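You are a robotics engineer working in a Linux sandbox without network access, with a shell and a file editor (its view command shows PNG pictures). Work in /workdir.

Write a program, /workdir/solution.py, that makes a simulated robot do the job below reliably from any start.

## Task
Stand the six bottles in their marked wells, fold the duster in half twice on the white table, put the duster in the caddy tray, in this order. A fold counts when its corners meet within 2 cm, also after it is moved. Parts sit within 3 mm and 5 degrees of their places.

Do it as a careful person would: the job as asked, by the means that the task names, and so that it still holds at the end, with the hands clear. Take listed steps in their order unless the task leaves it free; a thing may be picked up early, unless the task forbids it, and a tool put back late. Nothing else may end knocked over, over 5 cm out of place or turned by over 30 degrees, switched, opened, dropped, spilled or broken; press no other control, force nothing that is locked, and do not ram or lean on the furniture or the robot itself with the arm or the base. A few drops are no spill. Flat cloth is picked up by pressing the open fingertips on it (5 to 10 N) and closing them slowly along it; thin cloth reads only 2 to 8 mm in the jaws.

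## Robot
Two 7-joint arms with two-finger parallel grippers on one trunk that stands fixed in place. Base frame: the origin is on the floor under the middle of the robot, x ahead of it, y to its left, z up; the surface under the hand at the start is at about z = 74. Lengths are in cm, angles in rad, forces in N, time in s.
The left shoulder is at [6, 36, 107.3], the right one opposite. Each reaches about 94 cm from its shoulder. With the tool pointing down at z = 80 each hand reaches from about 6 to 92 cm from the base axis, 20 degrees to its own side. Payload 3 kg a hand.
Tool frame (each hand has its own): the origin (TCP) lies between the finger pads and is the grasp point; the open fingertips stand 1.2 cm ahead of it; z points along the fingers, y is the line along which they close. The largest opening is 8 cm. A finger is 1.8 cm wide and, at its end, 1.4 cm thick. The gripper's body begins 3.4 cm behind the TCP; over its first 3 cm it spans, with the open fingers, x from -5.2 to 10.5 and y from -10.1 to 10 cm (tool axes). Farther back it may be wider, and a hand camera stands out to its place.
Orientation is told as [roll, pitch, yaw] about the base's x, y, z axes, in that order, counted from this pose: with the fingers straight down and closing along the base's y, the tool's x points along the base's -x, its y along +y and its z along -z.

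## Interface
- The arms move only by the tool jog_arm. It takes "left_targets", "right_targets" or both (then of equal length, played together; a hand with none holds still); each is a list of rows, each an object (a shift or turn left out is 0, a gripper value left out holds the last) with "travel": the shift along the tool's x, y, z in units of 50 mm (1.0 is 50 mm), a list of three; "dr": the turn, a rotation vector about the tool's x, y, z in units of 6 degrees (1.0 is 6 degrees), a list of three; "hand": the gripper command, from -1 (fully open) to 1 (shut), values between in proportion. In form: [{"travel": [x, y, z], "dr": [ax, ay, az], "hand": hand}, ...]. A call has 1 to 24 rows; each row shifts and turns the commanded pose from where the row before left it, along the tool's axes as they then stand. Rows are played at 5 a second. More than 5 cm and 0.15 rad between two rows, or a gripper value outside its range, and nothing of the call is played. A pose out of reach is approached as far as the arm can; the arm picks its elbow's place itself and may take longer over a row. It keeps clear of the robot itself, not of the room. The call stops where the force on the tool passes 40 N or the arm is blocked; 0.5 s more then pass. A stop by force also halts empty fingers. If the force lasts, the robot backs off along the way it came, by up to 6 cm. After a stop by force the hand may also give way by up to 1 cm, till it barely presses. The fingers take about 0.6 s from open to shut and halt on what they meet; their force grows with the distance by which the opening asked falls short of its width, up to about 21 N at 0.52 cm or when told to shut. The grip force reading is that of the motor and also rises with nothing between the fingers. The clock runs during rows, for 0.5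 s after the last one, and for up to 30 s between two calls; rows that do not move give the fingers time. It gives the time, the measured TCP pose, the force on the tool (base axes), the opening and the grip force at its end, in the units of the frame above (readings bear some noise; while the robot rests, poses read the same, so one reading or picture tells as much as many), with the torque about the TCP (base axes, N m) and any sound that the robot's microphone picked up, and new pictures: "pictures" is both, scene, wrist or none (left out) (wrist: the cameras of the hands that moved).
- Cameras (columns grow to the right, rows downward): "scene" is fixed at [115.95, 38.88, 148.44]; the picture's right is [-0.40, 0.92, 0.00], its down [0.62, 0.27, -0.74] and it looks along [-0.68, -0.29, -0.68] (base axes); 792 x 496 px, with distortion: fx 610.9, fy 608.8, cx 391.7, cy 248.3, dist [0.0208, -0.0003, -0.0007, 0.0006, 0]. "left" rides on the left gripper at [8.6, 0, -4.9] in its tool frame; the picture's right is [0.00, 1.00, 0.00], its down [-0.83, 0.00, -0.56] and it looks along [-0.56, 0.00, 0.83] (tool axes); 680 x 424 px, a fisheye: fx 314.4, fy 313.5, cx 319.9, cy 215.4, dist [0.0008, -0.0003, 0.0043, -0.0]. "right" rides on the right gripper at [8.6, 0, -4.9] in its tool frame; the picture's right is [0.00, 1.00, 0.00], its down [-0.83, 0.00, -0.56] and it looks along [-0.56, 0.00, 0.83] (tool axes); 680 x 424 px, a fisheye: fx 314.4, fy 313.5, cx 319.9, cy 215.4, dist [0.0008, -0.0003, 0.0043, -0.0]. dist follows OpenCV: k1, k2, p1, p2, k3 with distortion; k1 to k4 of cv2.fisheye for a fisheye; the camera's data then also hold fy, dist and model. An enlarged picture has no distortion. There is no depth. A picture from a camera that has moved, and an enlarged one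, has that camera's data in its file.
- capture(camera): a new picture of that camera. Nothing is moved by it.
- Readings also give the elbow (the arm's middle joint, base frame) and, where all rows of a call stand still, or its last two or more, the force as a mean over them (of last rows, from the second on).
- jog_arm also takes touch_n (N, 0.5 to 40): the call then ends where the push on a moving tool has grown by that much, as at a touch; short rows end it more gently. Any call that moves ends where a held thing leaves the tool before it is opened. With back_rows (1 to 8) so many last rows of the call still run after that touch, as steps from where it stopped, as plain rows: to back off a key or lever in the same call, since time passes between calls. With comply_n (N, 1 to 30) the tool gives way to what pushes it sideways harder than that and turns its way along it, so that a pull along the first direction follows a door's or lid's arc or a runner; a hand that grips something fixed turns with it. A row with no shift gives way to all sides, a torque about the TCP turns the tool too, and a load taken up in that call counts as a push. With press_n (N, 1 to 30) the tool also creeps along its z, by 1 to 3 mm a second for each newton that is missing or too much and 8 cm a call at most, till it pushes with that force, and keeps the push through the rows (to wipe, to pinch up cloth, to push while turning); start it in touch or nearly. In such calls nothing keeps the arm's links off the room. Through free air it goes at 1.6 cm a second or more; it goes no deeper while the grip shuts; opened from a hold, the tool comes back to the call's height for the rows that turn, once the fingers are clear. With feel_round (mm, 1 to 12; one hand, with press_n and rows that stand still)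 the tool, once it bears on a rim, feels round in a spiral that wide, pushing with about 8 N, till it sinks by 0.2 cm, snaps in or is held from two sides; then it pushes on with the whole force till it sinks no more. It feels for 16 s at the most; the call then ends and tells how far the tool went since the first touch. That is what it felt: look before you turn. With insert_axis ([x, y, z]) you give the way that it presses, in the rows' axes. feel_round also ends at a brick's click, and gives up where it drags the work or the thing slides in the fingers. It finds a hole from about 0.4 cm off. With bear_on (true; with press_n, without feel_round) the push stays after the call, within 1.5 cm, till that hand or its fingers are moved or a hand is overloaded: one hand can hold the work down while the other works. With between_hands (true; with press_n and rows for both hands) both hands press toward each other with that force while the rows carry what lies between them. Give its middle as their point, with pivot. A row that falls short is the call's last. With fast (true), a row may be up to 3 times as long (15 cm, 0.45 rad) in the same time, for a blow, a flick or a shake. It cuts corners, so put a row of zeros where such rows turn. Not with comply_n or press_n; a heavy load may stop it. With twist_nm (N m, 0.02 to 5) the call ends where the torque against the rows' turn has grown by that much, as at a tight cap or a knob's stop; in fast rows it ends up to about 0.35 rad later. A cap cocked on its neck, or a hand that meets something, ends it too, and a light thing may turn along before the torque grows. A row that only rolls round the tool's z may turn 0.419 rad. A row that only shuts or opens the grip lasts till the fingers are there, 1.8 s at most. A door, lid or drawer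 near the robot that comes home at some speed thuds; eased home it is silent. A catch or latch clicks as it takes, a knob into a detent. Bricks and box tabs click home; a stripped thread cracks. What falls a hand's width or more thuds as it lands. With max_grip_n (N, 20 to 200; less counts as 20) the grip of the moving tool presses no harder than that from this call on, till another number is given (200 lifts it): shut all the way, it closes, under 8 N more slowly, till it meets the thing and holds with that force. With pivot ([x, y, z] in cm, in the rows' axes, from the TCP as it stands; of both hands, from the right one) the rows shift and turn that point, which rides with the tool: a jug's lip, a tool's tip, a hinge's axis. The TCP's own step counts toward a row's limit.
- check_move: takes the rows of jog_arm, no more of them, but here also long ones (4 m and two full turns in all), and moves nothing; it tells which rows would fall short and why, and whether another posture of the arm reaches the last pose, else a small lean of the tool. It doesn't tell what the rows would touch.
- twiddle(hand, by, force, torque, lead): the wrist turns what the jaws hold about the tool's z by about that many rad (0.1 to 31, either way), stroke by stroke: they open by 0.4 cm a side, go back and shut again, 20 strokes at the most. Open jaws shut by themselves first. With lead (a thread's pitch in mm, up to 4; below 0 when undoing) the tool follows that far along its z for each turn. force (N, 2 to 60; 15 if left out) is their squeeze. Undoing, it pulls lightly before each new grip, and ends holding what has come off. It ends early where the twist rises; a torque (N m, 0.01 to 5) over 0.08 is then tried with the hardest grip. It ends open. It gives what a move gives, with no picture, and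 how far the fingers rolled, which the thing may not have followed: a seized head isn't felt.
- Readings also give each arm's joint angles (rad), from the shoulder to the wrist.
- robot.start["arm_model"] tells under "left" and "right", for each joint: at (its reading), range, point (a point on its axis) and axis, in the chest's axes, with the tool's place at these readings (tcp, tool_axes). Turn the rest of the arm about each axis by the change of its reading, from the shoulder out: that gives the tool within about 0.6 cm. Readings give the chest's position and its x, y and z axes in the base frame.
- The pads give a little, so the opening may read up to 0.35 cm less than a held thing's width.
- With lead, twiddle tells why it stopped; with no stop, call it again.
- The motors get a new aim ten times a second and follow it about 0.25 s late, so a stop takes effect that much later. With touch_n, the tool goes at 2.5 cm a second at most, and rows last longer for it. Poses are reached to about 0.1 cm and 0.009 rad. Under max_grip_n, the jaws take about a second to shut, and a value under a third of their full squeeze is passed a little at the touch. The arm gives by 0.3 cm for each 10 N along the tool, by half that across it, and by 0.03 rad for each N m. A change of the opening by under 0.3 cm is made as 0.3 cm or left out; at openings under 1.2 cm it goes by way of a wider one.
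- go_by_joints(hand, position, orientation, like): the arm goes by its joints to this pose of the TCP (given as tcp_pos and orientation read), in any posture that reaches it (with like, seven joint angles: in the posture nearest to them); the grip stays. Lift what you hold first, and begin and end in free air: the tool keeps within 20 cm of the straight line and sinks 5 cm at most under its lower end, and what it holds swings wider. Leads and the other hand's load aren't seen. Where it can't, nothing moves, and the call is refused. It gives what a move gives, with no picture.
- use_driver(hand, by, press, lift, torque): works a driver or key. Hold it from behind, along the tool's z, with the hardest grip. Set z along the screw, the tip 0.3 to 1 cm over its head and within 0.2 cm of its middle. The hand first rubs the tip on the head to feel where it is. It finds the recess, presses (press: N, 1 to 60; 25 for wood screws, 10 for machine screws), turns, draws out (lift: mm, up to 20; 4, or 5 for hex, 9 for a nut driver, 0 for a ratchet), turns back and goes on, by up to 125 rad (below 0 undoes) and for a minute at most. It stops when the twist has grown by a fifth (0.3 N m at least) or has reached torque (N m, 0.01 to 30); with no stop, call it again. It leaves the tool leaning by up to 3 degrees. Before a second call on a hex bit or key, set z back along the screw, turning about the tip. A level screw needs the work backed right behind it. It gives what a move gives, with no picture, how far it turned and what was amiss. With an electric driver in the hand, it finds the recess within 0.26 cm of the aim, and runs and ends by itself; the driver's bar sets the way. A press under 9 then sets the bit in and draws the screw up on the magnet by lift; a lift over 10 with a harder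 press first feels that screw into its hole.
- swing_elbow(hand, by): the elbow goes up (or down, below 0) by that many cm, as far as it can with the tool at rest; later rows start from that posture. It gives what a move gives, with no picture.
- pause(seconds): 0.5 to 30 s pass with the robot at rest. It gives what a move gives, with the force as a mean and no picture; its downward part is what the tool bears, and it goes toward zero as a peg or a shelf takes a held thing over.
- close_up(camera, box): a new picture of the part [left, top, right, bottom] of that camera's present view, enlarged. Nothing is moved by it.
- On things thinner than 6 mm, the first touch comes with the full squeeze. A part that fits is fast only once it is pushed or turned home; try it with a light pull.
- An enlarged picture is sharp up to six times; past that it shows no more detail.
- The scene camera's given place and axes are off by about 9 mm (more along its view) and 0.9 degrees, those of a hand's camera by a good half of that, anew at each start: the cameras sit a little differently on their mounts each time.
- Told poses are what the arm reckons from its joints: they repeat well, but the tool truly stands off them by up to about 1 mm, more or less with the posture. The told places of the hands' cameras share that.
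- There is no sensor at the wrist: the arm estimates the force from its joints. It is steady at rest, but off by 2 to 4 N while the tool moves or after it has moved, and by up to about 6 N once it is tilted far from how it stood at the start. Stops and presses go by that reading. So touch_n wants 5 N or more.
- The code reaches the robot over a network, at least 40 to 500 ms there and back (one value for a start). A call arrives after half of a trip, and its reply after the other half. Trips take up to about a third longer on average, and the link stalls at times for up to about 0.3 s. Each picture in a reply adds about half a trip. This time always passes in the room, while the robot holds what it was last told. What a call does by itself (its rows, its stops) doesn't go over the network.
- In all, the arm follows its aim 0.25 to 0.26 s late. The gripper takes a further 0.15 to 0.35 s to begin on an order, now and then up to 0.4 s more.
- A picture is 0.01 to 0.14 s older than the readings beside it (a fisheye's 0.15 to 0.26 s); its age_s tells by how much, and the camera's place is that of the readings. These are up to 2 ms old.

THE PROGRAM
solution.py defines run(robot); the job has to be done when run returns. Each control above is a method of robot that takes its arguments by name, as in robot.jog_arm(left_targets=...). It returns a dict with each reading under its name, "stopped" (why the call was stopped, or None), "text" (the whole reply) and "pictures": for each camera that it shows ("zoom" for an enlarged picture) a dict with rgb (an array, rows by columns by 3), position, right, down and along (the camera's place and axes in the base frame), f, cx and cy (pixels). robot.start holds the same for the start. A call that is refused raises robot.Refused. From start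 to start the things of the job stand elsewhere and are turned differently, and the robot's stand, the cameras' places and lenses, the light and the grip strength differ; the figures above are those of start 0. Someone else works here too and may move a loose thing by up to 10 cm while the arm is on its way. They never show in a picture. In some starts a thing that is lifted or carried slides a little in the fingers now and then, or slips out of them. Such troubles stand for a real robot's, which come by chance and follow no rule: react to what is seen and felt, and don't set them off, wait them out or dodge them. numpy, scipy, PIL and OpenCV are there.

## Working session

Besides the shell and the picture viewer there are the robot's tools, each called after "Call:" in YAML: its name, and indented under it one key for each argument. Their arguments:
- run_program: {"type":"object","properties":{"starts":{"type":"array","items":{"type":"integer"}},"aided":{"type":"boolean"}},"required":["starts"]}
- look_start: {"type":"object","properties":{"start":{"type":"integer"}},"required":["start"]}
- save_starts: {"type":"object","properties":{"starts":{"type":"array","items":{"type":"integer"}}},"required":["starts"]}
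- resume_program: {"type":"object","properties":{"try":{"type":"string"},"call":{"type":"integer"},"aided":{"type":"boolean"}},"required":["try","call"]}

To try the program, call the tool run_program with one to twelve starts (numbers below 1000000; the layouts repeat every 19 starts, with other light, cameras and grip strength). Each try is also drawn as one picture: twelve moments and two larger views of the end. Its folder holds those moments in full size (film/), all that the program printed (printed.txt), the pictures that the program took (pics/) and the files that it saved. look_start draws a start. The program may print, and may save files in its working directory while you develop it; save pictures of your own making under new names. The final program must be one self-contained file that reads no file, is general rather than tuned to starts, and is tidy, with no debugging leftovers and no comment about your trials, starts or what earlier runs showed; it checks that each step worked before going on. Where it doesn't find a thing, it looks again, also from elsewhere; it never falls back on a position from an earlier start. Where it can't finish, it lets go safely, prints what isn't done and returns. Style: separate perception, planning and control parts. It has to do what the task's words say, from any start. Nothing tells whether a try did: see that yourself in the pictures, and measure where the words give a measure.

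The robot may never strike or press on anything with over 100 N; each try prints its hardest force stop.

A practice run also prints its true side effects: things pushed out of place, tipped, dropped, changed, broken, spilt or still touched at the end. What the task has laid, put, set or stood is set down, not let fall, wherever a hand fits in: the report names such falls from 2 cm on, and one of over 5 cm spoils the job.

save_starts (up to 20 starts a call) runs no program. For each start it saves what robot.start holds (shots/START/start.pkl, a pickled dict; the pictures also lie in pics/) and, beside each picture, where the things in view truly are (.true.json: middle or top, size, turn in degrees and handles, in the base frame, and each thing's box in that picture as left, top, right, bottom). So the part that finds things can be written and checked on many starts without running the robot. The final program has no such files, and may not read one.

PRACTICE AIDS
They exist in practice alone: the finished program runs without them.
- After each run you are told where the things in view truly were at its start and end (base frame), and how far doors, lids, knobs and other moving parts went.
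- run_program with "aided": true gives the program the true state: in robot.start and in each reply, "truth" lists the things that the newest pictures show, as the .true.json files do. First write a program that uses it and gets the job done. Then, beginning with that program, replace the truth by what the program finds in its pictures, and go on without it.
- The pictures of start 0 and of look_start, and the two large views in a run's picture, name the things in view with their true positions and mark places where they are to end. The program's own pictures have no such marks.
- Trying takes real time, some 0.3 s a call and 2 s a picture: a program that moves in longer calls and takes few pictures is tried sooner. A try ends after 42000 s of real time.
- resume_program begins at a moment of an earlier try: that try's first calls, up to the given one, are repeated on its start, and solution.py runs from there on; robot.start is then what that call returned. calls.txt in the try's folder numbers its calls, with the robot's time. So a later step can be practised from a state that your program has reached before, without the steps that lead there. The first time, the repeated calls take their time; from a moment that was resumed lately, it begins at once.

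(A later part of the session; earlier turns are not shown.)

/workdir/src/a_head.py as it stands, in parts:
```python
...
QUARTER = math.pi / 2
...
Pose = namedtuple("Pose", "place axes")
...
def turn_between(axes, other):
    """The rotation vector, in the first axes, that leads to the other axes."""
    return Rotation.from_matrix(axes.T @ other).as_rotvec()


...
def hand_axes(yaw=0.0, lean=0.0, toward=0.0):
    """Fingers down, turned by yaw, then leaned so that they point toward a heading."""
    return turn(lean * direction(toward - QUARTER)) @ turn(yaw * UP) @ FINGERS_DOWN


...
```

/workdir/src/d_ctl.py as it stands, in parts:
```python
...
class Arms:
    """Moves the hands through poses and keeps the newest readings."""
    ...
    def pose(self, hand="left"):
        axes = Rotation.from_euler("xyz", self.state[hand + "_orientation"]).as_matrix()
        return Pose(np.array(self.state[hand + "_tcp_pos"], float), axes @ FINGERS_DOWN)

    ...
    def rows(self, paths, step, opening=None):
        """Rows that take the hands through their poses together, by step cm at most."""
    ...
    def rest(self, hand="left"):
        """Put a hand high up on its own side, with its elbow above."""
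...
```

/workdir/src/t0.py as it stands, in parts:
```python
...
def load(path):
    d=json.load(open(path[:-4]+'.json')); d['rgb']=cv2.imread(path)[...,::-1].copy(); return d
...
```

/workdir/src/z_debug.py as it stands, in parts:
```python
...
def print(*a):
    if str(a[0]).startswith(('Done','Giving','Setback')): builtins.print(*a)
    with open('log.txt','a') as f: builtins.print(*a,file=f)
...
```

```bash
cd /workdir && sed -n 300,570p src/d_ctl.py; cat src/z_debug.py src/x_restore.py src/ed.py src/build.sh src/t0.py src/t9.py
```

```text
        with contextlib.suppress(Setback):
            self.inspect()
        if not arms.feel(self.holding(spot + 0.6 * UP), 0.5):
            arms.feel(self.holding(spot - 1.5 * UP), 0.15)
        self.let_go()
        place.loose[kind] = Bottle(kind, spot + kind.height * UP, UP)

    def lower_into_well(self, rim, search):
        """Lower the bottle till it stands in the well, trying a little aside if it meets the rim."""
        arms, depth = self.arms, CADDY_HEIGHT - CADDY_FLOOR
        for aside in (0 * UP, AHEAD, -AHEAD, LEFT, -LEFT):
            aim = shifted(rim, search * aside)
            arms.move(shifted(aim, 1.0 * UP), step=2)
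            touched = any(arms.feel(shifted(aim, height * UP), 0.2) for height in (0.6, 0.3, -depth - 0.7))
            sunk = aim.place[2] - arms.pose().place[2]
            if touched and sunk > depth - 0.8:
                return self.holds(self.bottle.kind)
            if abs(sunk) > 0.4:
                break
        return False

    def insert(self):
        """Carry the held bottle to its well and stand it there."""
        arms, place, kind = self.arms, self.place, self.bottle.kind
        for attempt in range(4):
            yaw, well = place.caddy.yaw, place.caddy.well(kind)
            self.carry(well + 5.5 * direction(yaw), yaw)
            well = fit_well(self.inspect(), kind, well)
            if well is None:
                place.locate_caddy()
                continue
            seat = self.holding(at_height(well, place.table + CADDY_FLOOR), yaw)
            if hand_clearance(seat, opening_for(kind), place.obstacles()) < 0.05:
                raise Setback(f"the {kind.name} bottle has shifted too much in the fingers")
            self.carry(well, yaw)
            if self.lower_into_well(self.holding(well, yaw), 0.12 + 0.05 * attempt):
                place.seated.add(kind)
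                return self.let_go()
        raise Setback(f"the {kind.name} bottle does not go into its well")

    def recover(self):
        """Set down what is still held and take the hand away."""
        if self.bottle is not None and self.holds(self.bottle.kind):
            self.stand_aside()
        self.bottle = None
        self.arms.grip(max(self.arms.gap(), 4))
        self.arms.rest()

    def attempt(self):
        arms, place = self.arms, self.place
        place.survey()
        for _ in range(3 * len(KINDS)):
            if arms.twisted():
                arms.rest()
            if not place.unseated():
                break
            kind, grasp = self.choose()
            self.take(kind, self.sight(kind, grasp))
            if grasp.axes[2, 2] > -0.99:
                self.stand_aside()
            else:
                self.insert()
        place.check_wells()
        if place.unseated():
            raise Setback("not all bottles are seen in their wells")


class DusterWork:
    """Folds the duster twice and lays it in the tray, going by how it is seen to lie."""

    def __init__(self, arms, place):
        self.arms, self.place = arms, place
        self.folds = 0

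    def find(self, near, height, z=0.2):
        """Look down on the duster, from elsewhere too if need be."""
        place = self.place
        for aside in ((0, 0), (0, 0), (-10, 8), (10, 8), (-25, 0)):
            eye = at_height(near[:2] + np.array(aside), place.table + height) - 0.35 * height * AHEAD
            cloth = find_duster(place.look(viewpoint(eye, 0.0, 0.45)), place.table + z)
            if cloth is not None:
                near, aimed = cloth.middle(), near[:2] + np.array(aside)
                if cloth.whole and length(near[:2] - aimed) < 8:
                    return cloth
        raise Setback("the duster was not found")

    def holds(self, hand):
        return 0.08 < self.arms.gap(hand) < 2

    def check_hold(self, hands=("left",)):
        if not all(map(self.holds, hands)):
            raise Setback("the duster is not in the fingers")

    def both(self, *path, **options):
        self.arms.follow({hand: [poses[hand] for poses in path] for hand in SIDES}, **options)

    def pinch(self):
        """Press the open fingertips on the cloth and close them slowly along it."""
        arms = self.arms
        for _ in range(4):
            arms.play({hand: [{}] * 4 for hand in SIDES}, press_n=PINCH_FORCE)
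            if min(arms.state[hand + "_force"][2] for hand in SIDES) > PINCH_FORCE - 3:
                break
        for _ in range(4):
            count = max(2, round(1.5 * max(map(arms.gap, SIDES))))
            gaps = {hand: np.r_[np.linspace(arms.gap(hand), 0, count + 1)[1:], 0, 0] for hand in SIDES}
            rows = {hand: [{"hand": 1 - gap / 4} for gap in gaps[hand]] for hand in SIDES}
            if not arms.play(rows, press_n=PINCH_FORCE):
                break
        self.check_hold(SIDES)

    def fold_first(self, cloth):
        """Pinch the middle line with both hands, lift it and lay the duster down doubled."""
        arms, table = self.arms, self.place.table
        far_left, near_left, near_right, far_right = cloth.corners()
        middle = cloth.middle()
        yaw = heading(far_left + near_left - near_right - far_right) - QUARTER
        for hand, pose in pinch_poses(middle, yaw, table + 33).items():
            arms.move(pose, hand=hand, opening=PINCH_OPENING)
        self.both(pinch_poses(middle, yaw, table + 10))
        again = find_duster(self.place.look(), table + 0.2)
        if again is None or length(again.corners()[:2] - [far_left, near_left]).max() > 1.5:
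            raise Setback("the duster is no longer where it was")
        self.both(pinch_poses(middle, yaw, table + 2))
        self.pinch()
        path = first_fold_path(self.place.edge, table)
        self.both(pinch_poses(middle, yaw, table + 17), path[0], step=2)
        self.check_hold(SIDES)
        self.both(*path[1:], step=1.5)
        self.check_hold(SIDES)
        arms.grip(PINCH_OPENING, SIDES)
        self.both({hand: shifted(pose, 14 * UP) for hand, pose in path[-1].items()}, step=2.5)
        arms.rest("right")

    def clamp(self, cloth):
        """Close the fingers, one above and one below, on what overhangs the table's edge."""
        arms, table, edge = self.arms, self.place.table, self.place.edge
        end = cloth.end("left")
        if end is None or not 0.3 < end[1] - edge < 5:
            raise Setback("the duster does not overhang the table's edge as it should")
        x, y = end[0], max(end[1] - 2.2, edge + CLAMP_ROOM)
        arms.travel(fingertips_at(x, edge + 8, table + 14, 0.8), table + 14, opening=7)
        arms.move(fingertips_at(x, edge + 6, table + 0.1, 1.3))
        arms.move(fingertips_at(x, y, table + 0.1, 1.3), step=1.5)
        arms.grip(0)
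        self.check_hold()
        return x, y

    def let_go(self, away):
        """Open the fingers while drawing them off the cloth's end."""
        pose = self.arms.pose()
        travel = (pose.axes.T @ (1.5 * away + 0.5 * UP) / 4 / 5).tolist()
        self.arms.play({"left": [{"travel": travel, "hand": 1 - gap / 4} for gap in (1.5, 3, 4.5, 6)]})
        self.arms.move(shifted(pose, 3 * away + 6 * UP), shifted(pose, 3 * away + 13 * UP), step=3, within=2)

    def lower_end(self, expected):
        """The middle of the strip's end that lies on the table while the other end is held."""
        self.check_hold()
        cloth = find_duster(self.place.look(), self.place.table + 0.2)
        end = None if cloth is None else cloth.end("right")
        return expected if end is None or length(end - expected) > 3 else end

    def fold_second(self, cloth):
        """Clamp the strip's left end, draw it out and lay it over onto the right end."""
        arms, table, edge = self.arms, self.place.table, self.place.edge
        lower = cloth.end("right")
        if lower is None:
            raise Setback("the strip's right end was not seen")
        x, y = self.clamp(cloth)
        in_fingers = DUSTER_SIDE - (y - lower[1])
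        wanted, drawn = edge + OVERHANG + 0.45 - DUSTER_SIDE / 2, edge + 7.3
        arms.move(fingertips_at(x, y + 1.3, table + 3, 1.1), fingertips_at(x, edge + 4, table + 9, 0.4),
                  fingertips_at(x, drawn, table + 13), step=2)
        lower = self.lower_end(np.array([lower[0], drawn + in_fingers - 22.5]))
        for _ in range(2):
            short = wanted - lower[1]
            if short < 0.25:
                break
            drawn += short
            arms.move(fingertips_at(x, drawn, table + 13), step=1)
            lower = self.lower_end(lower + [0, short])
        over, y = lower[0], lower[1] + in_fingers + 0.3
        arms.move(fingertips_at(x, edge + 1, table + 13.3), fingertips_at(over, edge - 3.5, table + 10),
                  fingertips_at(over, y + 1.5, table + 5.5), fingertips_at(over, y, table + 2.5), step=1.7)
        self.check_hold()
        self.let_go(-LEFT)

    def put_in_tray(self, cloth):
        """Clamp the second crease, which overhangs, and trail the duster into the tray."""
        arms, place = self.arms, self.place
        table, edge = place.table, place.edge
        x, _ = self.clamp(cloth)
        path = tray_path(place.caddy, table)
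        arms.move(fingertips_at(x, edge + 0.5, table + 4, 1.1), fingertips_at(x, edge, table + 11, 0.4),
                  fingertips_at(x, edge - 2, table + 17), step=2.5)
        self.check_hold()
        arms.move(path[0], step=2.5)
        self.check_hold()
        arms.move(*path[1:], step=1.7, within=1)
        self.check_hold()
        self.let_go(-direction(place.caddy.yaw))

    def recover(self):
        """Lay down what is still held and take the hands away."""
        arms, place = self.arms, self.place
        poses = {hand: arms.pose(hand) for hand in SIDES if self.holds(hand)}
        lifted = {hand: pose for hand, pose in poses.items() if pose.place[2] > place.table + 5}
        if lifted:
            middle = np.mean([pose.place for pose in lifted.values()], 0)
            arms.follow({hand: [shifted(pose, [x, place.edge - 22, place.table + height] - middle)
                                for x, height in ((74, 22), (66, 5))]
                         for hand, pose in lifted.items()}, step=2, within=2)
        arms.grip(5, SIDES)
        arms.rest("right")
        arms.rest("left")

    def attempt(self):
        place = self.place
        cloth = self.find([70, place.edge - 28], 36)
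        if cloth.is_rectangle(1, 1, 2.5):
            self.folds = 0
            self.fold_first(cloth)
            cloth = self.find([64, place.edge - 11], 32)
        if cloth.is_rectangle(0.5, 1, 2.5):
            self.folds = 1
            self.fold_second(cloth)
            cloth = self.find([64, place.edge - 4], 26)
        if not cloth.is_rectangle(0.5, 0.5, 2.0):
            raise Setback("the duster lies neither flat nor neatly folded")
        self.folds = 2
        if not self.in_tray(cloth):
            self.put_in_tray(cloth)
            cloth = self.find(place.caddy.point(0, TRAY_MIDDLE), 26, CADDY_FLOOR + 0.4)
        if not (self.in_tray(cloth) and cloth.is_rectangle(0.5, 0.5, 2.0)):
            raise Setback("the duster does not lie folded in the tray")

    def in_tray(self, cloth):
        return (abs(self.place.caddy.local(cloth.corners()) - [0, TRAY_MIDDLE]) < TRAY_HALF).all()


def persist(work, attempts):
    """Attempt a piece of work till it succeeds, making things safe after each setback."""
    for left in reversed(range(attempts)):
        try:
            return work.attempt()
        except Setback as setback:
            print("Setback:", setback)
            work.recover()
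            if not left:
                raise


def run(robot):
    arms = Arms(robot)
    place = Workplace(arms)
    duster = DusterWork(arms, place)
    try:
        arms.rest("right")
        place.calibrate()
        persist(BottleWork(arms, place), 7)
        persist(duster, 4)
        arms.rest("left")
        print("Done: the bottles stand in their wells and the folded duster lies in the tray.")
    except Setback as setback:
        undone = [f"standing the {kind.name} bottle in its well" for kind in place.unseated()]
        undone += ["the first fold", "the second fold"][duster.folds:] + ["putting the duster in the tray"]
        print(f"Giving up, as {setback}. Not done: {', '.join(undone)}.")


# ---- development hooks
np.set_printoptions(precision=2, suppress=True, linewidth=160)
NAMES=dict(zip(KINDS,['wood oil bottle','door cleaner bottle','navy paint bottle','grey paint bottle','cherry stain bottle','wood glue bottle']))
import builtins
def print(*a):
    if str(a[0]).startswith(('Done','Giving','Setback')): builtins.print(*a)
    with open('log.txt','a') as f: builtins.print(*a,file=f)
G={'truth':{},'n':0,'arms':None}
def _truth(reply):
    t=reply.get('truth') or []
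    if isinstance(t,dict): t=t['things']
    return {x['name']:x for x in t}
def _wrap(owner,name,after):
    f=getattr(owner,name) if not isinstance(owner,dict) else owner[name]
    def g(*a,**k):
        r=f(*a,**k); after(r,*a,**k); return r
    if isinstance(owner,dict): owner[name]=g
    else: setattr(owner,name,g)
def _t(): return f"[{G['arms'].state['time_s']:.0f}]"
_wrap(Arms,'__init__',lambda r,s,robot:G.update(arms=s))
_wrap(Arms,'picture',lambda r,s:G['truth'].update(_truth(s.state)))
_wrap(Arms,'play',lambda r,s,rows,**k:r and 'as much as was asked' not in r and print(_t(),'  stop',r[:90],s.pose().place,s.state['left_force'],s.gap()))
def _err(b):
    t=G['truth'].get(NAMES[b.kind])
    return '' if t is None else f"err {(b.top+foot_of(b))/2-t['centre']} tilt {t.get('tilt')}"
_wrap(Workplace,'calibrate',lambda r,s:print(_t(),'mount',s.mount[:3],s.mount[3:]*100,np.array(s.caddy),G['truth'].get('care caddy',{}).get('centre')))
def _survey(r,s):
    print(_t(),'survey edge',s.edge,s.arms.state['left_joint angles'])
    for b in s.loose.values(): print('   ',b.kind.name,b.top,_err(b))
_wrap(Workplace,'survey',_survey)
_wrap(BottleWork,'sight',lambda r,s,k,g:print(_t(),'sight',k.name,r.place,'yaw',round(yaw_of(r.axes),2),'z',r.axes[:,2],_err(s.place.loose[k])))
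_wrap(BottleWork,'take',lambda r,s,k,g:print(_t(),'took',k.name,(s.bottle.top-s.hand.place)@s.hand.axes,(foot_of(s.bottle)-s.hand.place)@s.hand.axes,s.arms.gap(),_err(s.bottle)))
_wrap(Arms,'rest',lambda r,s,h='left':print(_t(),'rest',h,s.pose(h).place,s.state[h+'_joint angles']))
_wrap(Workplace,'check_wells',lambda r,s:print(_t(),'wells',len(s.seated)))
_wrap(BottleWork,'stand_aside',lambda r,s:print(_t(),'stood aside'))
_wrap(BottleWork,'lower_into_well',lambda r,s,rim,search:print(_t(),'lowered',r,s.arms.pose().place-rim.place))
_si=Setback.__init__
def _sb(s,*a):
    Exception.__init__(s,*a); print(_t(),'SETBACK',a,[(G['arms'].pose(h).place,G['arms'].state[h+'_joint angles'],G['arms'].gap(h)) for h in SIDES])
Setback.__init__=_sb
def _held(r,view,e,hand):
    if r is not None: print(_t(),'held dtop',(r.top-e.top)@hand.axes,'dfoot',(foot_of(r)-foot_of(e))@hand.axes,_err(r),G['arms'].gap())
_wrap(globals(),'find_held',_held)
_wrap(Arms,'feel',lambda r,s,p,*a,**k:r and (s.pose().place-p.place)[2]>1.3 and print(_t(),'  HIT',s.pose().place-p.place))
def _true_cloth():
    d=G['truth'].get('duster')
    if not d: return ''
    c=np.array(d['own_corners']); k=lambda i,j: round(float(length(c[i]-c[j])),1)
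    return f"\n      true {c.tolist()} top {d['top_z']} AB {k(0,1)} CD {k(2,3)} AD {k(0,3)} BC {k(1,2)} AC {k(0,2)} BD {k(1,3)}"
_wrap(DusterWork,'find',lambda r,s,*a:print(_t(),'cloth',r.corners()[:,:2].round(1).tolist(),r.sides(),r.end('left'),r.end('right'),'area',round(cv2.contourArea(r.points[:,:2].astype(np.float32))),_true_cloth()))
_wrap(DusterWork,'lower_end',lambda r,s,e:print(_t(),'lower end',r,e,s.arms.pose().place,s.arms.gap(),_true_cloth()))
def _fd(r,view,z,**k):
    if view.place[2]<90 and r is not None and G['arms'].gap()>3: print(_t(),'low look',r.corners()[:,:2].round(1).tolist())
_wrap(globals(),'find_duster',_fd)
_wrap(DusterWork,'pinch',lambda r,s:print(_t(),'pinched',[(s.arms.pose(h).place,s.arms.gap(h)) for h in SIDES]))
_wrap(DusterWork,'clamp',lambda r,s,*a:print(_t(),'clamped',s.arms.pose().place,s.arms.gap(),s.arms.state['left_force']))
_run=run
def run(robot):
    import traceback
    try: _run(robot)
    except Exception:
        print(traceback.format_exc()); builtins.print(traceback.format_exc()[-300:])

def restore(robot,run):
    import re
    txt=open(f'/workdir/runs/{run}/log.txt').read()
    m=re.search(r'mount \[(.*?)\] \[(.*?)\] \[(.*?)\]',txt); a,b,c=(np.array(g.split(),float) for g in m.groups())
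    arms=Arms(robot); place=Workplace(arms)
    place.mount=np.r_[a,b/100]; place.caddy=Caddy(*c); place.table=c[3]-3
    place.edge=float(re.findall(r'survey edge (\S+)',txt)[-1])
    return arms,place
def sub(f,a,b,n=1):
    s=open('/workdir/src/'+f).read(); assert s.count(a)>=1,(f,a); open('/workdir/src/'+f,'w').write(s.replace(a,b,n))
def between(f,a,b,new):
    s=open('/workdir/src/'+f).read(); i=s.index(a); j=s.index(b,i) if b else len(s); open('/workdir/src/'+f,'w').write(s[:i]+new+s[j:])
A,B,C,D,Z='a_head.py','b_see.py','c_plan.py','d_ctl.py','z_debug.py'
cd /workdir/src; cat a_head.py b_see.py c_plan.py d_ctl.py "$@" > ../solution.py; python -m py_compile ../solution.py
from p0 import *
import json,glob,sys,pickle
def load(path):
    d=json.load(open(path[:-4]+'.json')); d['rgb']=cv2.imread(path)[...,::-1].copy(); return d
if __name__=='__main__':
  for run,y0,sel in (('030_start7',-5,slice(1,9)),('030_start11',-10,slice(1,9)),('005_start0',0,slice(1,None))):
    pics=[load(f) for f in sorted(glob.glob(f'../runs/{run}/pics/*left.png'))[sel]]
    mount=np.zeros(6); W=np.array([[39.5+k.well_offset,y0+3.3+WELL_ROW,77] for k in KINDS])
    for it in range(3):
        obs=[]; rad=[[] for k in KINDS]
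        for i,p in enumerate(pics):
            v=View(p,mount)
            for j,k in enumerate(KINDS):
                x,g=fit_well(v,k,W[j],(14,8,4,2,2) if it==0 else (4,2,2),0.1)
                if g>0.75: obs.append((i,j,v.project(at_height(x,W[j][2])))); rad[j].append(x[2])
        views=lambda m:[View({**p,'rgb':np.full((2,2,3),200)},m) for p in pics]
        def res(x):
            vs=views(x[:6]); out=[]
            for i,j,uv in obs: out+=list((vs[i].on_plane(uv,x[6])[:2]-x[7+2*j:9+2*j])/0.03)
            return np.r_[out,x[:3]/0.4,x[3:6]/0.007,(x[6]-77)/1]
        r=least_squares(res,np.r_[mount,77,W[:,:2].ravel()],loss='soft_l1'); mount=r.x[:6]; W=at_height(r.x[7:].reshape(6,2),r.x[6])
        C=np.linalg.inv(r.jac.T@r.jac)
        print(run,len(obs),np.round(mount,4),'z',round(r.x[6],3),'rms',round(np.std(r.fun[:-7])*.03,3),np.round(np.sqrt(np.diag(C))[:9],3))
    print(np.round(W[:,0]-39.5,3),np.round(W[:,1]-y0-3.3,3),[round(np.median(a),3) for a in rad])
    np.save(f'../tmp/mount_{run}.npy',mount)
import sys,glob,re; sys.path.insert(0,'/workdir'); import solution as S; from solution import *
from t0 import load
from builtins import print
def mount_of(run):
    m=re.search(r'mount \[(.*?)\] \[(.*?)\]',open(f'../runs/{run}/log.txt').read()); a,b=(np.array(g.split(),float) for g in m.groups()); return np.r_[a,b/100]
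def hand_of(p):
    A=np.array([p[k] for k in ('right','down','along')]).T; A=Rotation.from_matrix(A).as_matrix()
    c,s=math.cos(CAMERA_PITCH),math.sin(CAMERA_PITCH)
    T=np.array([[0,1,0],[-c,0,-s],[-s,0,c]]).T; ax=A@T.T
    return Pose(np.array(p['position'])-ax@CAMERA_PLACE,ax)
rings=S.bottle_rings
def full(view,bottle):
    P,D,B=rings(view,bottle); kind,top,axis=bottle
    front=view.place-top; front=front-(front@axis)*axis; a=math.acos(kind.radius/length(front)); front=unit(front); side=np.cross(axis,front)
    ang=np.linspace(-1.15,1.15,21)[:,None]; out=np.cos(ang)*front+np.sin(ang)*side
    P=[P,foot_of(bottle)+kind.radius*out]; D=[D,np.cross(axis,out)]; B=[B,-axis+0*out]
    d=np.linspace(LABEL_FOOT+0.3,kind.height-0.2,12)[:,None]
    for s in (1,-1):
        o=math.cos(a)*front+s*math.sin(a)*side+0*d
        P.append(top-d*axis+kind.radius*o); D.append(axis+0*d); B.append(o)
    return np.vstack(P),np.vstack(D),np.vstack(B)
if __name__=='__main__':
  tiles=[]
  for run in sys.argv[1:]:
    m=mount_of(run)
    for f in sorted(glob.glob(f'../runs/{run}/pics/*left.png'))[9:]:
        p=load(f); h=hand_of(p)
        if h.axes[2,2]>-0.99 or not(h.place[2]<82 or 90<h.place[2]<93): continue
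        v=View(p,m); best=None
        for k in KINDS:
            S.bottle_rings=rings
            e=Bottle(k,h.place+1.8*UP,UP); across,closing,along=h.axes.T
            if bottle_likeness(v,bottle_colours(v,k),k,e.top+grid(np.arange(-.4,.41,.1),np.arange(-.4,.41,.1),0).reshape(-1,3),UP).max()<0.3: continue
            b,s=fit_bottle(v,e,[across,closing],[0.2*closing,0.05*across],(10,6,4,2,2))
            if s>0.6 and (best is None or s>best[2]): best=(k,b,s,e)
        if best is None: continue
        k,b,s,e=best; out=f'{f[-12:-9]} {k.name[:5]:5} z{h.place[2]:.0f} '
        for model,sh in ((rings,[across,closing]),(full,[across,closing]),(full,[across,closing,along])):
            S.bottle_rings=model; b,s=fit_bottle(v,e,sh,[0.2*closing,0.05*across],(10,6,4,2,2))
            out+=f' | {s:.2f} top{(b.top-e.top)[:2]} foot{foot_of(b)-foot_of(e)}'
        print(out)
```

```bash
cd /workdir && for s in 2034 9513 19003; do echo == $s; grep -n -B3 -A3 "left the tool" runs/037_start$s/log.txt | cut -c1-260 | head -24; done; echo; sed -n 20,60p runs/037_start3804/log.txt | cut -c1-260
```

```text
== 2034
9-    glue [40.92 20.9  82.55] err [ 0.02 -0.   -0.05] tilt 0
10-[43] sight navy paint [33.39 19.94 79.1 ] yaw 0.0 z [ 0.  0. -1.] err [-0.01  0.04 -0.05] tilt 0
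11-[50] took navy paint [-0.06  0.03 -2.46] [-0.09  0.05  5.14] 2.83 err [ 0.01  0.01 -0.05] tilt 0
12:[52]   stop stopped in row 4 (left hand): the held thing left the tool; the commanded pose is now the  [34.48 19.35 91.41] [-1.2, -1.4, 1.3] 0.0
13-[52] SETBACK ('the hand lost what it held',) [(array([34.48, 19.35, 91.41]), [0.571, -0.368, -0.049, 2.93, -0.037, 0.579, 0.555], 0.0), (array([ 48.  , -37.94, 111.99]), [0.288, -0.443, -0.297, 2.377, -0.134, 1.192, 0.066], 8.0)]
14-Setback: the hand lost what it held
15-[56] rest left [ 50.04  34.04 106.02] [0.384, -0.323, -0.323, 2.429, -0.117, 1.026, 0.136]
== 9513
29-[159] lowered True [-0.03  0.01 -2.39]
30-[166] sight cleaner [92.25 19.41 79.74] yaw -0.19 z [ 0.55 -0.1  -0.83] err [ 0.15  0.01 -0.06] tilt 0
31-[173] took cleaner [-1.62  0.13 -2.23] [3.53 0.12 4.65] 3.1 err [-0.03  0.14 -0.06] tilt 0
32:[175]   stop stopped in row 5 (left hand): the held thing left the tool; the commanded pose is now the  [88.05 19.83 92.22] [2.0, -1.0, -0.1] 0.0
33-[175] SETBACK ('the hand lost what it held',) [(array([88.05, 19.83, 92.22]), [0.103, 0.867, 0.11, 1.377, -0.209, 0.297, 0.147], 0.0), (array([ 48.09, -37.89, 111.95]), [0.096, -0.424, -0.126, 2.377, -0.058, 1.185, 0.002], 8.0)]
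34-Setback: the hand lost what it held
35-[180] rest left [ 50.    34.06 105.89] [-0.075, -0.314, 0.112, 2.44, 0.045, 1.009, 0.007]
== 19003
103-    glue [69.98 27.08 82.56] err [-0.02  0.08 -0.04] tilt 0
104-[570] sight glue [69.96 27.11 79.76] yaw 0.0 z [ 0.  0. -1.] err [-0.04  0.11 -0.04] tilt 0
105-[577] took glue [ 0.05  0.01 -2.82] [-0.01  0.04  5.78] 2.06 err [ 0.01  0.11 -0.04] tilt 0
106:[580]   stop stopped in row 8 (left hand): the held thing left the tool; the commanded pose is now the  [50.71 22.57 92.06] [1.0, -0.6, 0.9] 0.0
107-[580] SETBACK ('the hand lost what it held',) [(array([50.71, 22.57, 92.06]), [0.911, 0.009, -0.618, 2.503, -0.005, 0.628, 0.3], 0.0), (array([ 48.15, -37.91, 112.08]), [0.257, -0.435, -0.267, 2.372, -0.12, 1.196, 0.058], 8.0)]
108-Setback: the hand lost what it held
109-[584] rest left [ 49.92  34.05 105.92] [0.75, -0.398, -0.667, 2.431, -0.278, 1.045, 0.264]

[119] held dtop [ 0.    0.01 -0.01] dfoot [-0.01  0.01 -0.01] err [ 0.11 -0.13  0.01] tilt 1 2.11
[130] lowered False [ 0.09  0.02 -1.8 ]
[133] held dtop [0.   0.01 0.03] dfoot [-0.    0.01  0.03] err [ 0.06 -0.06 -0.03] tilt 0 2.11
[141]   HIT [-0.02 -0.04  2.59]
[141] lowered False [-0.02 -0.04 -0.51]
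[141] SETBACK ('the glue bottle does not go into its well',) [(array([28.47, 18.63, 82.24]), [1.674, -0.18, -1.257, 3.025, -0.728, 0.248, 1.143], 1.91), (array([ 48.14, -37.89, 111.93]), [0.143, -0.424, -0.168, 2.375, -0.073, 1.185, 0.017], 7.99)]
Setback: the glue bottle does not go into its well
[148] held dtop [0.   0.02 1.84] dfoot [-0.15  0.08  1.83] err [ 0.08 -0.08  0.04] tilt 0 1.91
[152]   HIT [ 0.02 -0.06  1.55]
[155] stood aside
[162] rest left [ 49.97  33.98 105.99] [0.019, -0.309, 0.024, 2.435, 0.007, 1.016, 0.038]
[174] survey edge 32.96395632862814 [0.232, 0.543, -0.251, 1.581, 0.147, 1.037, -1.635]
    oil [55.71 29.17 82.58] err [ 0.11 -0.03 -0.02] tilt 0
    cleaner [72.25 28.89 82.58] err [ 0.25 -0.11 -0.02] tilt 0
    grey paint [89.67 27.1  81.58] err [ 0.47 -0.1  -0.02] tilt 0
    stain [56.88 23.36 82.08] err [ 0.08 -0.14  0.03] tilt 0
    glue [64.04 26.83 82.58] err [ 0.14 -0.07 -0.02] tilt 0
[180] sight glue [63.93 26.87 79.78] yaw 0.0 z [ 0.  0. -1.] err [ 0.03 -0.03 -0.02] tilt 0
[188] took glue [-0.01 -0.11 -2.85] [-0.07 -0.14  5.75] 2.08 err [ 0.07 -0.06 -0.02] tilt 0
[192] held dtop [ 0.01  0.07 -0.02] dfoot [-0.03  0.07 -0.02] err [ 0.04 -0.11  0.01] tilt 0 2.08
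[203] lowered False [-0.03  0.01 -1.29]
[206] held dtop [-0.   -0.02 -0.02] dfoot [-0.   -0.01 -0.02] err [ 0.09 -0.08 -0.04] tilt 0 2.08
[217] lowered False [ 0.03  0.   -1.27]
[220] held dtop [-0.   -0.03  0.04] dfoot [ 0.02 -0.01  0.04] err [ 0.1  -0.07  0.03] tilt 0 2.08
[230] lowered False [ 0.01 -0.03 -0.73]
[234] held dtop [ 0.01  0.04 -0.01] dfoot [-0.03  0.04 -0.01] err [ 0.06 -0.03  0.03] tilt 0 2.08
[244] lowered False [-0.04 -0.07 -1.11]
[244] SETBACK ('the glue bottle does not go into its well',) [(array([27.98, 18.47, 81.61]), [1.756, -0.131, -1.311, 3.037, -0.679, 0.19, 1.117], 2.08), (array([ 48.19, -37.92, 111.96]), [0.143, -0.422, -0.166, 2.374, -0.073, 1.187, 0.017], 7.99)]
Setback: the glue bottle does not go into its well
[251] held dtop [-0.01 -0.03  0.04] dfoot [ 0.03 -0.02  0.04] err [ 0.12 -0.11 -0.04] tilt 1 2.08
[255]   HIT [ 0.04 -0.03  1.45]
[258] stood aside
[266] rest left [ 49.97  34.02 105.97] [0.021, -0.307, 0.023, 2.433, 0.01, 1.018, 0.037]
[278] survey edge 32.963956328628285 [0.229, 0.543, -0.248, 1.58, 0.148, 1.04, -1.632]
    oil [55.64 29.18 82.58] err [ 0.04 -0.02 -0.02] tilt 0
    cleaner [72.23 28.89 82.58] err [ 0.23 -0.11 -0.02] tilt 0
    grey paint [89.44 27.11 81.58] err [ 0.24 -0.09 -0.02] tilt 0
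    stain [56.85 23.36 82.08] err [ 0.05 -0.14  0.03] tilt 0
    glue [64.08 26.91 82.58] err [ 0.18 -0.09 -0.02] tilt 0
[283] sight oil [55.68 29.16 79.78] yaw -0.26 z [ 0.  0. -1.] err [ 0.08 -0.04 -0.02] tilt 0
[291] took oil [-0.06 -0.06 -2.79] [-0.1  -0.05  5.81] 3.46 err [ 0.12 -0.11 -0.02] tilt 0
```

```bash
cd /workdir && ls runs | tail -30; ls runs/037_start2034 runs/037_start2034/pics | head -80; cat runs/037_start2034/calls.txt | head -70 | cut -c1-200
```

```text
031_start1
031_start13
031_start4
031_start7
032_start21
032_start22
032_start24
032_start26
032_start27
032_start28
032_start30
032_start31
032_start35
032_start37
033_start24
034_start22
035_start37
036_start37
037_start11414
037_start13315
037_start15217
037_start1900
037_start19003
037_start2034
037_start38005
037_start3804
037_start57011
037_start5706
037_start7610
037_start9513
runs/037_start2034:
calls.txt
film
film.png
log.txt
pics
printed.txt
solution.py

runs/037_start2034/pics:
000_left.json
000_left.png
000_right.json
000_right.png
000_scene.json
000_scene.png
004_left.json
004_left.png
006_left.json
006_left.png
009_left.json
009_left.png
012_left.json
012_left.png
014_left.json
014_left.png
018_left.json
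018_left.png
020_left.json
020_left.png
023_left.json
023_left.png
026_left.json
026_left.png
031_left.json
031_left.png
039_left.json
039_left.png
041_left.json
041_left.png
044_left.json
044_left.png
047_left.json
047_left.png
049_left.json
049_left.png
052_left.json
052_left.png
057_left.json
057_left.png
060_left.json
060_left.png
071_left.json
071_left.png
076_left.json
076_left.png
079_left.json
079_left.png
090_left.json
090_left.png
095_left.json
095_left.png
097_left.json
097_left.png
113_left.json
113_left.png
117_left.json
117_left.png
120_left.json
120_left.png
130_left.json
130_left.png
135_left.json
135_left.png
138_left.json
138_left.png
145_left.json
145_left.png
150_left.json
150_left.png
1 2.3 s jog_arm
2 5.5 s jog_arm
3 6.7 s jog_arm
4 10.3 s jog_arm
5 11.6 s jog_arm
6 15.1 s jog_arm
7 16.4 s jog_arm
8 18.8 s jog_arm
9 20.1 s jog_arm
10 23.4 s jog_arm
11 24.7 s jog_arm
12 29.8 s jog_arm
13 31.1 s jog_arm
14 33.0 s jog_arm
15 34.3 s jog_arm
16 36.0 s jog_arm
17 37.2 s jog_arm
18 41.9 s jog_arm
19 43.2 s jog_arm
20 44.4 s jog_arm
21 47.1 s jog_arm
22 49.0 s jog_arm
23 50.3 s jog_arm
24 51.9 s jog_arm
25 53.2 s jog_arm
26 54.5 s jog_arm
27 56.2 s jog_arm
28 59.3 s jog_arm
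29 60.6 s jog_arm
30 62.7 s jog_arm
31 64.0 s jog_arm
32 65.8 s jog_arm
33 67.1 s jog_arm
34 71.7 s jog_arm
35 73.0 s jog_arm
36 75.1 s jog_arm
37 76.4 s jog_arm
38 80.1 s jog_arm
39 81.3 s jog_arm
40 82.5 s jog_arm
41 85.4 s jog_arm
42 86.7 s jog_arm
43 88.0 s jog_arm
44 91.1 s jog_arm
45 92.4 s jog_arm
46 93.9 s jog_arm
47 95.6 s jog_arm
48 96.7 s jog_arm
49 97.8 s jog_arm
50 101.9 s jog_arm
51 103.2 s jog_arm
52 104.5 s jog_arm
53 106.1 s jog_arm
54 107.4 s jog_arm
55 108.5 s jog_arm
56 111.2 s jog_arm
57 112.5 s jog_arm
58 113.8 s jog_arm
59 115.9 s jog_arm
60 117.2 s jog_arm
61 118.5 s jog_arm
62 120.2 s jog_arm
63 121.5 s jog_arm
64 122.6 s jog_arm
65 126.4 s jog_arm
66 128.1 s jog_arm
67 129.5 s jog_arm
68 131.6 s jog_arm
69 132.9 s jog_arm
70 134.0 s jog_arm
```

```bash
cd /workdir && python -c "
import pickle,numpy as np
np.set_printoptions(precision=3,suppress=True,linewidth=150)
for s in (0,3,5):
  d=pickle.load(open(f'shots/{s}/start.pkl','rb'))
  print(d['chest position'])
m=d['arm_model']['left']
for k,v in m.items(): print(k,np.array(v))
"; grep -n "glue" -A4 runs/037_start38005/log.txt | sed -n 6,30p | cut -c1-220; sed -n 8,20p runs/037_start3804/log.txt | cut -c1-250; sed -n 60,200p runs/037_start3804/log.txt | grep -v "^    " | cut -c1-230 | head -50
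```

```text
[0.01, 0.01, 107.29]
[-0.01, -0.01, 107.29]
[0.0, 0.0, 107.28]
at [-0.075 -0.451  0.063  2.659  0.035  0.936 -0.046]
range [[-2.862  2.862]
 [-1.728  1.728]
 [-2.862  2.862]
 [ 0.105  3.037]
 [-2.862  2.862]
 [-0.576  3.124]
 [-3.648  2.077]]
point [[ 6.   36.    0.  ]
 [ 6.   36.    0.  ]
 [-7.73 34.97 28.44]
 [-0.3  35.01 32.03]
 [35.44 36.11 15.77]
 [35.44 36.11 15.77]
 [44.19 36.44  5.04]]
axis [[ 0.     0.    -1.   ]
 [-0.075  0.997  0.   ]
 [ 0.434  0.033 -0.9  ]
 [-0.018  1.     0.027]
 [-0.802 -0.031  0.596]
 [-0.039  0.999 -0.001]
 [ 0.004  0.001  1.   ]]
slides [False False False False False False False]
tcp [44.15 36.43 -4.96]
tool_axes [[-1.     0.007  0.004]
 [ 0.007  1.    -0.001]
 [-0.004 -0.001 -1.   ]]
--
19:[100] sight glue [48.81 30.5  79.82] yaw 0.0 z [ 0.  0. -1.] err [-0.09  0.1   0.02] tilt 0
20:[107] took glue [ 0.03 -0.02 -2.76] [-0.06 -0.09  5.84] 2.07 err [-0.03  0.02  0.02] tilt 0
21-[110] held dtop [-0.01  0.03 -0.03] dfoot [-0.    0.03 -0.03] err [-0.06 -0.04  0.06] tilt 1 2.07
22-[119] lowered True [-0.05 -0.06 -2.39]
23-[127] rest left [ 49.99  34.01 105.96] [-0.38, -0.337, 0.405, 2.433, 0.15, 1.025, -0.075]
24-[130] sight oil [63.24 29.14 79.82] yaw 0.0 z [ 0.  0. -1.] err [-0.06 -0.06  0.02] tilt 0
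    stain [56.9  23.35 82.08] err [ 0.1  -0.15  0.03] tilt 0
    glue [49.82 28.67 82.58] err [ 0.12 -0.03 -0.02] tilt 0
[50] sight navy paint [44.29 25.64 78.78] yaw 0.52 z [ 0.  0. -1.] err [ 0.09 -0.06 -0.02] tilt 0
[57] took navy paint [-0.1  -0.1  -2.84] [-0.1  -0.05  4.76] 2.9 err [ 0.11 -0.05 -0.02] tilt 0
[61] held dtop [-0.    0.01  0.02] dfoot [ 0.01 -0.01  0.02] err [ 0.09 -0.07 -0.07] tilt 1 2.9
[71] lowered True [ 0.    0.05 -2.43]
[79] sight glue [49.78 28.64 79.78] yaw 0.0 z [ 0.  0. -1.] err [ 0.08 -0.06 -0.02] tilt 0
[86] took glue [ 0.14 -0.07 -2.82] [ 0.05 -0.06  5.78] 2.11 err [ 0.08 -0.05 -0.02] tilt 0
[90] held dtop [ 0.    0.01 -0.03] dfoot [-0.02 -0.   -0.03] err [ 0.06 -0.07 -0.01] tilt 0 2.11
[101] lowered False [ 0.01 -0.03 -1.9 ]
[105] held dtop [ 0.01 -0.03  0.01] dfoot [-0.02 -0.01  0.01] err [ 0.12 -0.1  -0.01] tilt 0 2.11
[115] lowered False [-0.04 -0.04 -1.72]
[119] held dtop [ 0.    0.01 -0.01] dfoot [-0.01  0.01 -0.01] err [ 0.11 -0.13  0.01] tilt 1 2.11
[291] took oil [-0.06 -0.06 -2.79] [-0.1  -0.05  5.81] 3.46 err [ 0.12 -0.11 -0.02] tilt 0
[295] held dtop [ 0.01  0.   -0.02] dfoot [ 0.01  0.03 -0.02] err [ 0.17 -0.08  0.  ] tilt 0 3.46
[304]   HIT [-0.   -0.07  1.32]
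[304] lowered True [-0.   -0.07 -1.78]
[310] sight glue [63.98 26.95 79.78] yaw 0.0 z [ 0.  0. -1.] err [ 0.08 -0.05 -0.02] tilt 0
[318] took glue [-0.04 -0.1  -2.86] [-0.1  -0.05  5.74] 2.08 err [ 0.16 -0.08 -0.02] tilt 0
[322] held dtop [ 0.01  0.02 -0.  ] dfoot [-0.01  0.02 -0.  ] err [ 0.09 -0.08 -0.03] tilt 0 2.08
[334] lowered False [-0.02 -0.03  0.75]
[337] held dtop [-0.   -0.01  0.02] dfoot [ 0.02 -0.03  0.02] err [ 0.15 -0.1  -0.  ] tilt 0 2.08
[348] lowered False [-0.03 -0.05  0.81]
[352] held dtop [-0.01  0.02  0.04] dfoot [0.03 0.02 0.04] err [ 0.1  -0.1  -0.04] tilt 0 2.08
[373] SETBACK ('a pose was out of reach',) [(array([28.03, 18.42, 82.63]), [1.625, -0.213, -1.222, 3.032, -0.824, 0.262, 1.22], 2.05), (array([ 48.14, -37.89, 111.97]), [0.141, -0.424, -0.166, 2.375, -0.073, 1.187, 0.017], 7.99)]
Setback: a pose was out of reach
[379] held dtop [-0.    0.01 -0.02] dfoot [ 0.02  0.   -0.02] err [ 0.13 -0.11 -0.04] tilt 0 2.05
[384]   HIT [-0.01 -0.03  1.49]
[387] stood aside
[395] rest left [ 49.98  33.98 105.96] [0.016, -0.309, 0.03, 2.435, 0.009, 1.016, 0.04]
[406] survey edge 32.96395632862843 [0.227, 0.541, -0.248, 1.583, 0.147, 1.035, -1.634]
[412] sight glue [63.94 26.91 79.78] yaw 0.0 z [ 0.  0. -1.] err [ 0.04 -0.09 -0.02] tilt 0
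[420] took glue [-0.07 -0.1  -2.9 ] [-0.11 -0.07  5.7 ] 2.05 err [ 0.09 -0.13 -0.02] tilt 0
[424] held dtop [-0.    0.03  0.03] dfoot [0.03 0.02 0.03] err [ 0.09 -0.11 -0.09] tilt 0 2.05
[430] SETBACK ('a pose was out of reach',) [(array([27.8 , 18.45, 85.33]), [1.508, -0.452, -1.138, 3.03, -0.942, 0.508, 1.288], 2.05), (array([ 48.18, -37.9 , 111.98]), [0.14, -0.422, -0.164, 2.375, -0.073, 1.187, 0.017], 7.99)]
Setback: a pose was out of reach
[436] held dtop [0.01 0.01 0.  ] dfoot [-0.01  0.01  0.  ] err [ 0.11 -0.07  0.03] tilt 0 2.05
[441]   HIT [0.05 0.02 1.49]
[444] stood aside
[451] rest left [ 49.97  34.   105.99] [0.017, -0.311, 0.028, 2.436, 0.007, 1.014, 0.037]
[463] survey edge 32.96395632862857 [0.229, 0.541, -0.248, 1.58, 0.148, 1.04, -1.63]
[469] sight glue [63.99 26.98 79.78] yaw 0.0 z [ 0.  0. -1.] err [ 0.09 -0.12 -0.02] tilt 0
[476] took glue [-0.09 -0.06 -2.88] [-0.03 -0.11  5.72] 2.05 err [ 0.14 -0.13 -0.02] tilt 0
[480] held dtop [ 0.01 -0.02 -0.03] dfoot [-0.02 -0.   -0.03] err [ 0.12 -0.08 -0.07] tilt 0 2.05
[504] SETBACK ('a pose was out of reach',) [(array([27.9 , 18.5 , 82.76]), [1.587, -0.218, -1.176, 3.033, -0.843, 0.281, 1.241], 2.05), (array([ 48.18, -37.88, 111.98]), [0.14, -0.424, -0.164, 2.375, -0.073, 1.187, 0.017], 7.99)]
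Setback: a pose was out of reach
[510] held dtop [-0.  0. -0.] dfoot [ 0.03  0.04 -0.  ] err [ 0.16 -0.12 -0.08] tilt 0 2.05
[514]   HIT [0.01 0.01 1.49]
[517] stood aside
[525] rest left [ 50.02  34.01 105.93] [0.017, -0.307, 0.026, 2.433, 0.01, 1.018, 0.033]
[536] survey edge 32.96395632862871 [0.227, 0.539, -0.244, 1.583, 0.147, 1.04, -1.634]
[542] sight glue [63.95 26.98 79.78] yaw 0.0 z [ 0.  0. -1.] err [ 0.05 -0.12 -0.02] tilt 0
[550] took glue [-0.18 -0.09 -2.88] [-0.15 -0.13  5.72] 2.05 err [ 0.16 -0.08 -0.02] tilt 0
[554] held dtop [-0.    0.02  0.04] dfoot [0.04 0.03 0.04] err [ 0.17 -0.1  -0.04] tilt 0 2.05
[560] SETBACK ('a pose was out of reach',) [(array([27.65, 18.5 , 87.71]), [1.473, -0.651, -1.103, 3.032, -1.002, 0.707, 1.333], 2.05), (array([ 48.17, -37.88, 111.98]), [0.14, -0.424, -0.164, 2.375, -0.072, 1.187, 0.017], 7.99)]
Setback: a pose was out of reach
[566] held dtop [-0.    0.01  0.01] dfoot [0.03 0.03 0.01] err [ 0.08 -0.07 -0.1 ] tilt 0 2.05
[571]   HIT [ 0.04 -0.    1.43]
[573] stood aside
[581] rest left [ 49.97  33.99 105.97] [0.017, -0.309, 0.028, 2.436, 0.009, 1.014, 0.04]
[593] survey edge 32.96395632862885 [0.225, 0.541, -0.246, 1.581, 0.15, 1.038, -1.632]
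[599] sight glue [64.04 26.95 79.78] yaw 0.0 z [ 0.  0. -1.] err [ 0.04 -0.05 -0.02] tilt 0
[606] took glue [-0.05 -0.08 -2.79] [-0.02 -0.03  5.81] 2.05 err [ 0.08 -0.04 -0.02] tilt 0
```

```bash
cd /workdir && cat > src/x3.py <<'E'
def _run(robot):
    arms=Arms(robot)
    arms.rest('right'); arms.rest('left')
    def check(name,*path):
        now=arms.pose(); rows=[]
        for g in path:
            rows.append({'travel':((g.place-now.place)@now.axes/5).tolist(),'dr':(np.degrees(turn_between(now.axes,g.axes))/6).tolist()}); now=g
        try: r=robot.check_move(left_targets=rows)
        except robot.Refused as e: print(name,'REFUSED',e); return
        print(name,{k:v for k,v in r.items() if k not in('truth',) and not k.startswith(('left_','right_','chest'))})
    P=lambda x,y,z,yaw,tilt:Pose(np.array([x,y,z],float),hand_axes(yaw,tilt,yaw))
    for y in (18.8,23.8):
        for t in (0,-0.15,-0.3):
            check(f'glue y{y} t{t}',P(34.3,y,92,0,t),P(28.8,y,92,0,t),P(28.8,y,80.4,0,t))
    for edge in (18,38):
      for x in (50,62,70,78):
        check(f'stand {edge} {x}',P(x,edge-6,95,QUARTER,0.3),P(x,edge-6,92,QUARTER,-1.27),P(x,edge-6,79,QUARTER,-1.27))
    check('far',P(100,0,80,0,0))
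E
sh src/build.sh z_debug.py x3.py
```

```text
(no output)
```

Call:
run_program:
  starts: [5]

```text
start 5: the program ran to its end; ended at 11 s after 19 calls; force stops 0; side effects: none; picture: runs/038_start5/film.png
truly, at the start (base frame, cm): wood oil bottle middle [63.3, 29.2, 78.3], turned 92.0 degrees; door cleaner bottle middle [70.6, 32.9, 78.3], turned 158.0 degrees; navy paint bottle middle [42.2, 33.4, 77.8], turned 171.0 degrees; grey paint bottle middle [88.7, 34.3, 77.8], turned -22.0 degrees; cherry stain bottle middle [33.6, 34.9, 78.0], turned -100.0 degrees; wood glue bottle middle [48.9, 30.4, 78.3], turned 173.0 degrees; duster middle [74.5, 8.6, 74.1], its own corners [[89.1, 23.3, 74.1], [59.8, 23.3, 74.2], [59.6, -6.4, 74.1], [89.4, -6.3, 74.2]], 100% lying open; white table top [84.0, 4.0, 74.0], turned -180.0 degrees; caddy tray top [39.5, 10.8, 74.6], turned -180.0 degrees; leaflet middle [51.2, -18.7, 87.3], turned 179.0 degrees; care caddy middle [39.5, 13.3, 75.5], turned -180.0 degrees; paint sample block middle [95.7, 5.5, 74.9], turned -87.0 degrees; brown mailer right inner wall middle [96.8, 21.2, 74.1], turned to 0.0 degrees (shut 90.0, open 0.0)
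truly, at the end (base frame, cm): wood oil bottle middle [63.3, 29.2, 78.3], turned 92.0 degrees; door cleaner bottle middle [70.6, 32.9, 78.3], turned 158.0 degrees; navy paint bottle middle [42.2, 33.4, 77.8], turned 171.0 degrees; grey paint bottle middle [88.7, 34.3, 77.8], turned -22.0 degrees; cherry stain bottle middle [33.6, 34.9, 78.0], turned -100.0 degrees; wood glue bottle middle [48.9, 30.4, 78.3], turned 173.0 degrees; duster middle [74.5, 8.6, 74.1], its own corners [[89.1, 23.3, 74.1], [59.8, 23.3, 74.2], [59.6, -6.4, 74.1], [89.4, -6.3, 74.2]], 100% lying open; white table top [84.0, 4.0, 74.0], turned -180.0 degrees; caddy tray top [39.5, 10.8, 74.6], turned -180.0 degrees; leaflet middle [51.2, -18.7, 87.3], turned 179.0 degrees; care caddy middle [39.5, 13.3, 75.5], turned -180.0 degrees
truly, parts that move: brown mailer right inner wall turns from 90 (shut) to 0 (open) degrees: 0 at the start, 0 to 0 on the way, 0 at the end
```

```bash
cd /workdir && cut -c1-700 runs/038_start5/log.txt
```

```text
[4] rest right [ 48.02 -37.94 111.98] [0.168, -0.431, -0.19, 2.379, -0.082, 1.187, 0.023]
[6] rest left [ 49.98  33.96 105.96] [-0.059, -0.305, 0.101, 2.431, 0.035, 1.021, 0.021]
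glue y18.8 t0 {'stopped': None, 'text': 'every row is in reach', 'every row is in reach': '', 'pictures': {}}
glue y18.8 t-0.15 {'stopped': None, 'text': 'every row is in reach', 'every row is in reach': '', 'pictures': {}}
glue y18.8 t-0.3 {'stopped': None, 'text': 'every row is in reach', 'every row is in reach': '', 'pictures': {}}
glue y23.8 t0 {'stopped': None, 'text': 'every row is in reach', 'every row is in reach': '', 'pictures': {}}
glue y23.8 t-0.15 {'stopped': None, 'text': 'every row is in reach', 'every row is in reach': '', 'pictures': {}}
glue y23.8 t-0.3 {'stopped': None, 'text': 'every row is in reach', 'every row is in reach': '', 'pictures': {}}
stand 18 50 {'stopped': None, 'text': 'every row is in reach', 'every row is in reach': '', 'pictures': {}}
stand 18 62 {'stopped': None, 'text': 'every row is in reach', 'every row is in reach': '', 'pictures': {}}
stand 18 70 {'stopped': None, 'text': 'every row is in reach', 'every row is in reach': '', 'pictures': {}}
stand 18 78 {'stopped': None, 'text': 'every row is in reach', 'every row is in reach': '', 'pictures': {}}
stand 38 50 {'stopped': None, 'text': 'every row is in reach', 'every row is in reach': '', 'pictures': {}}
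stand 38 62 {'stopped': None, 'text': 'every row is in reach', 'every row is in reach': '', 'pictures': {}}
stand 38 70 {'stopped': None, 'text': 'every row is in reach', 'every row is in reach': '', 'pictures': {}}
stand 38 78 {'stopped': None, 'text': 'every row is in reach', 'every row is in reach': '', 'pictures': {}}
far {'stopped': None, 'text': 'left hand would fall short: row 1 (row 1: the arm is stretched; short by 22.4 cm and 0.0 rad; no clear posture reaches the last pose from here)', 'left hand would fall short': 'row 1 (row 1: the arm is stretched; short by 22.4 cm and 0.0 rad; no clear posture reaches the last pose from here)', 'pictures': {}}
```

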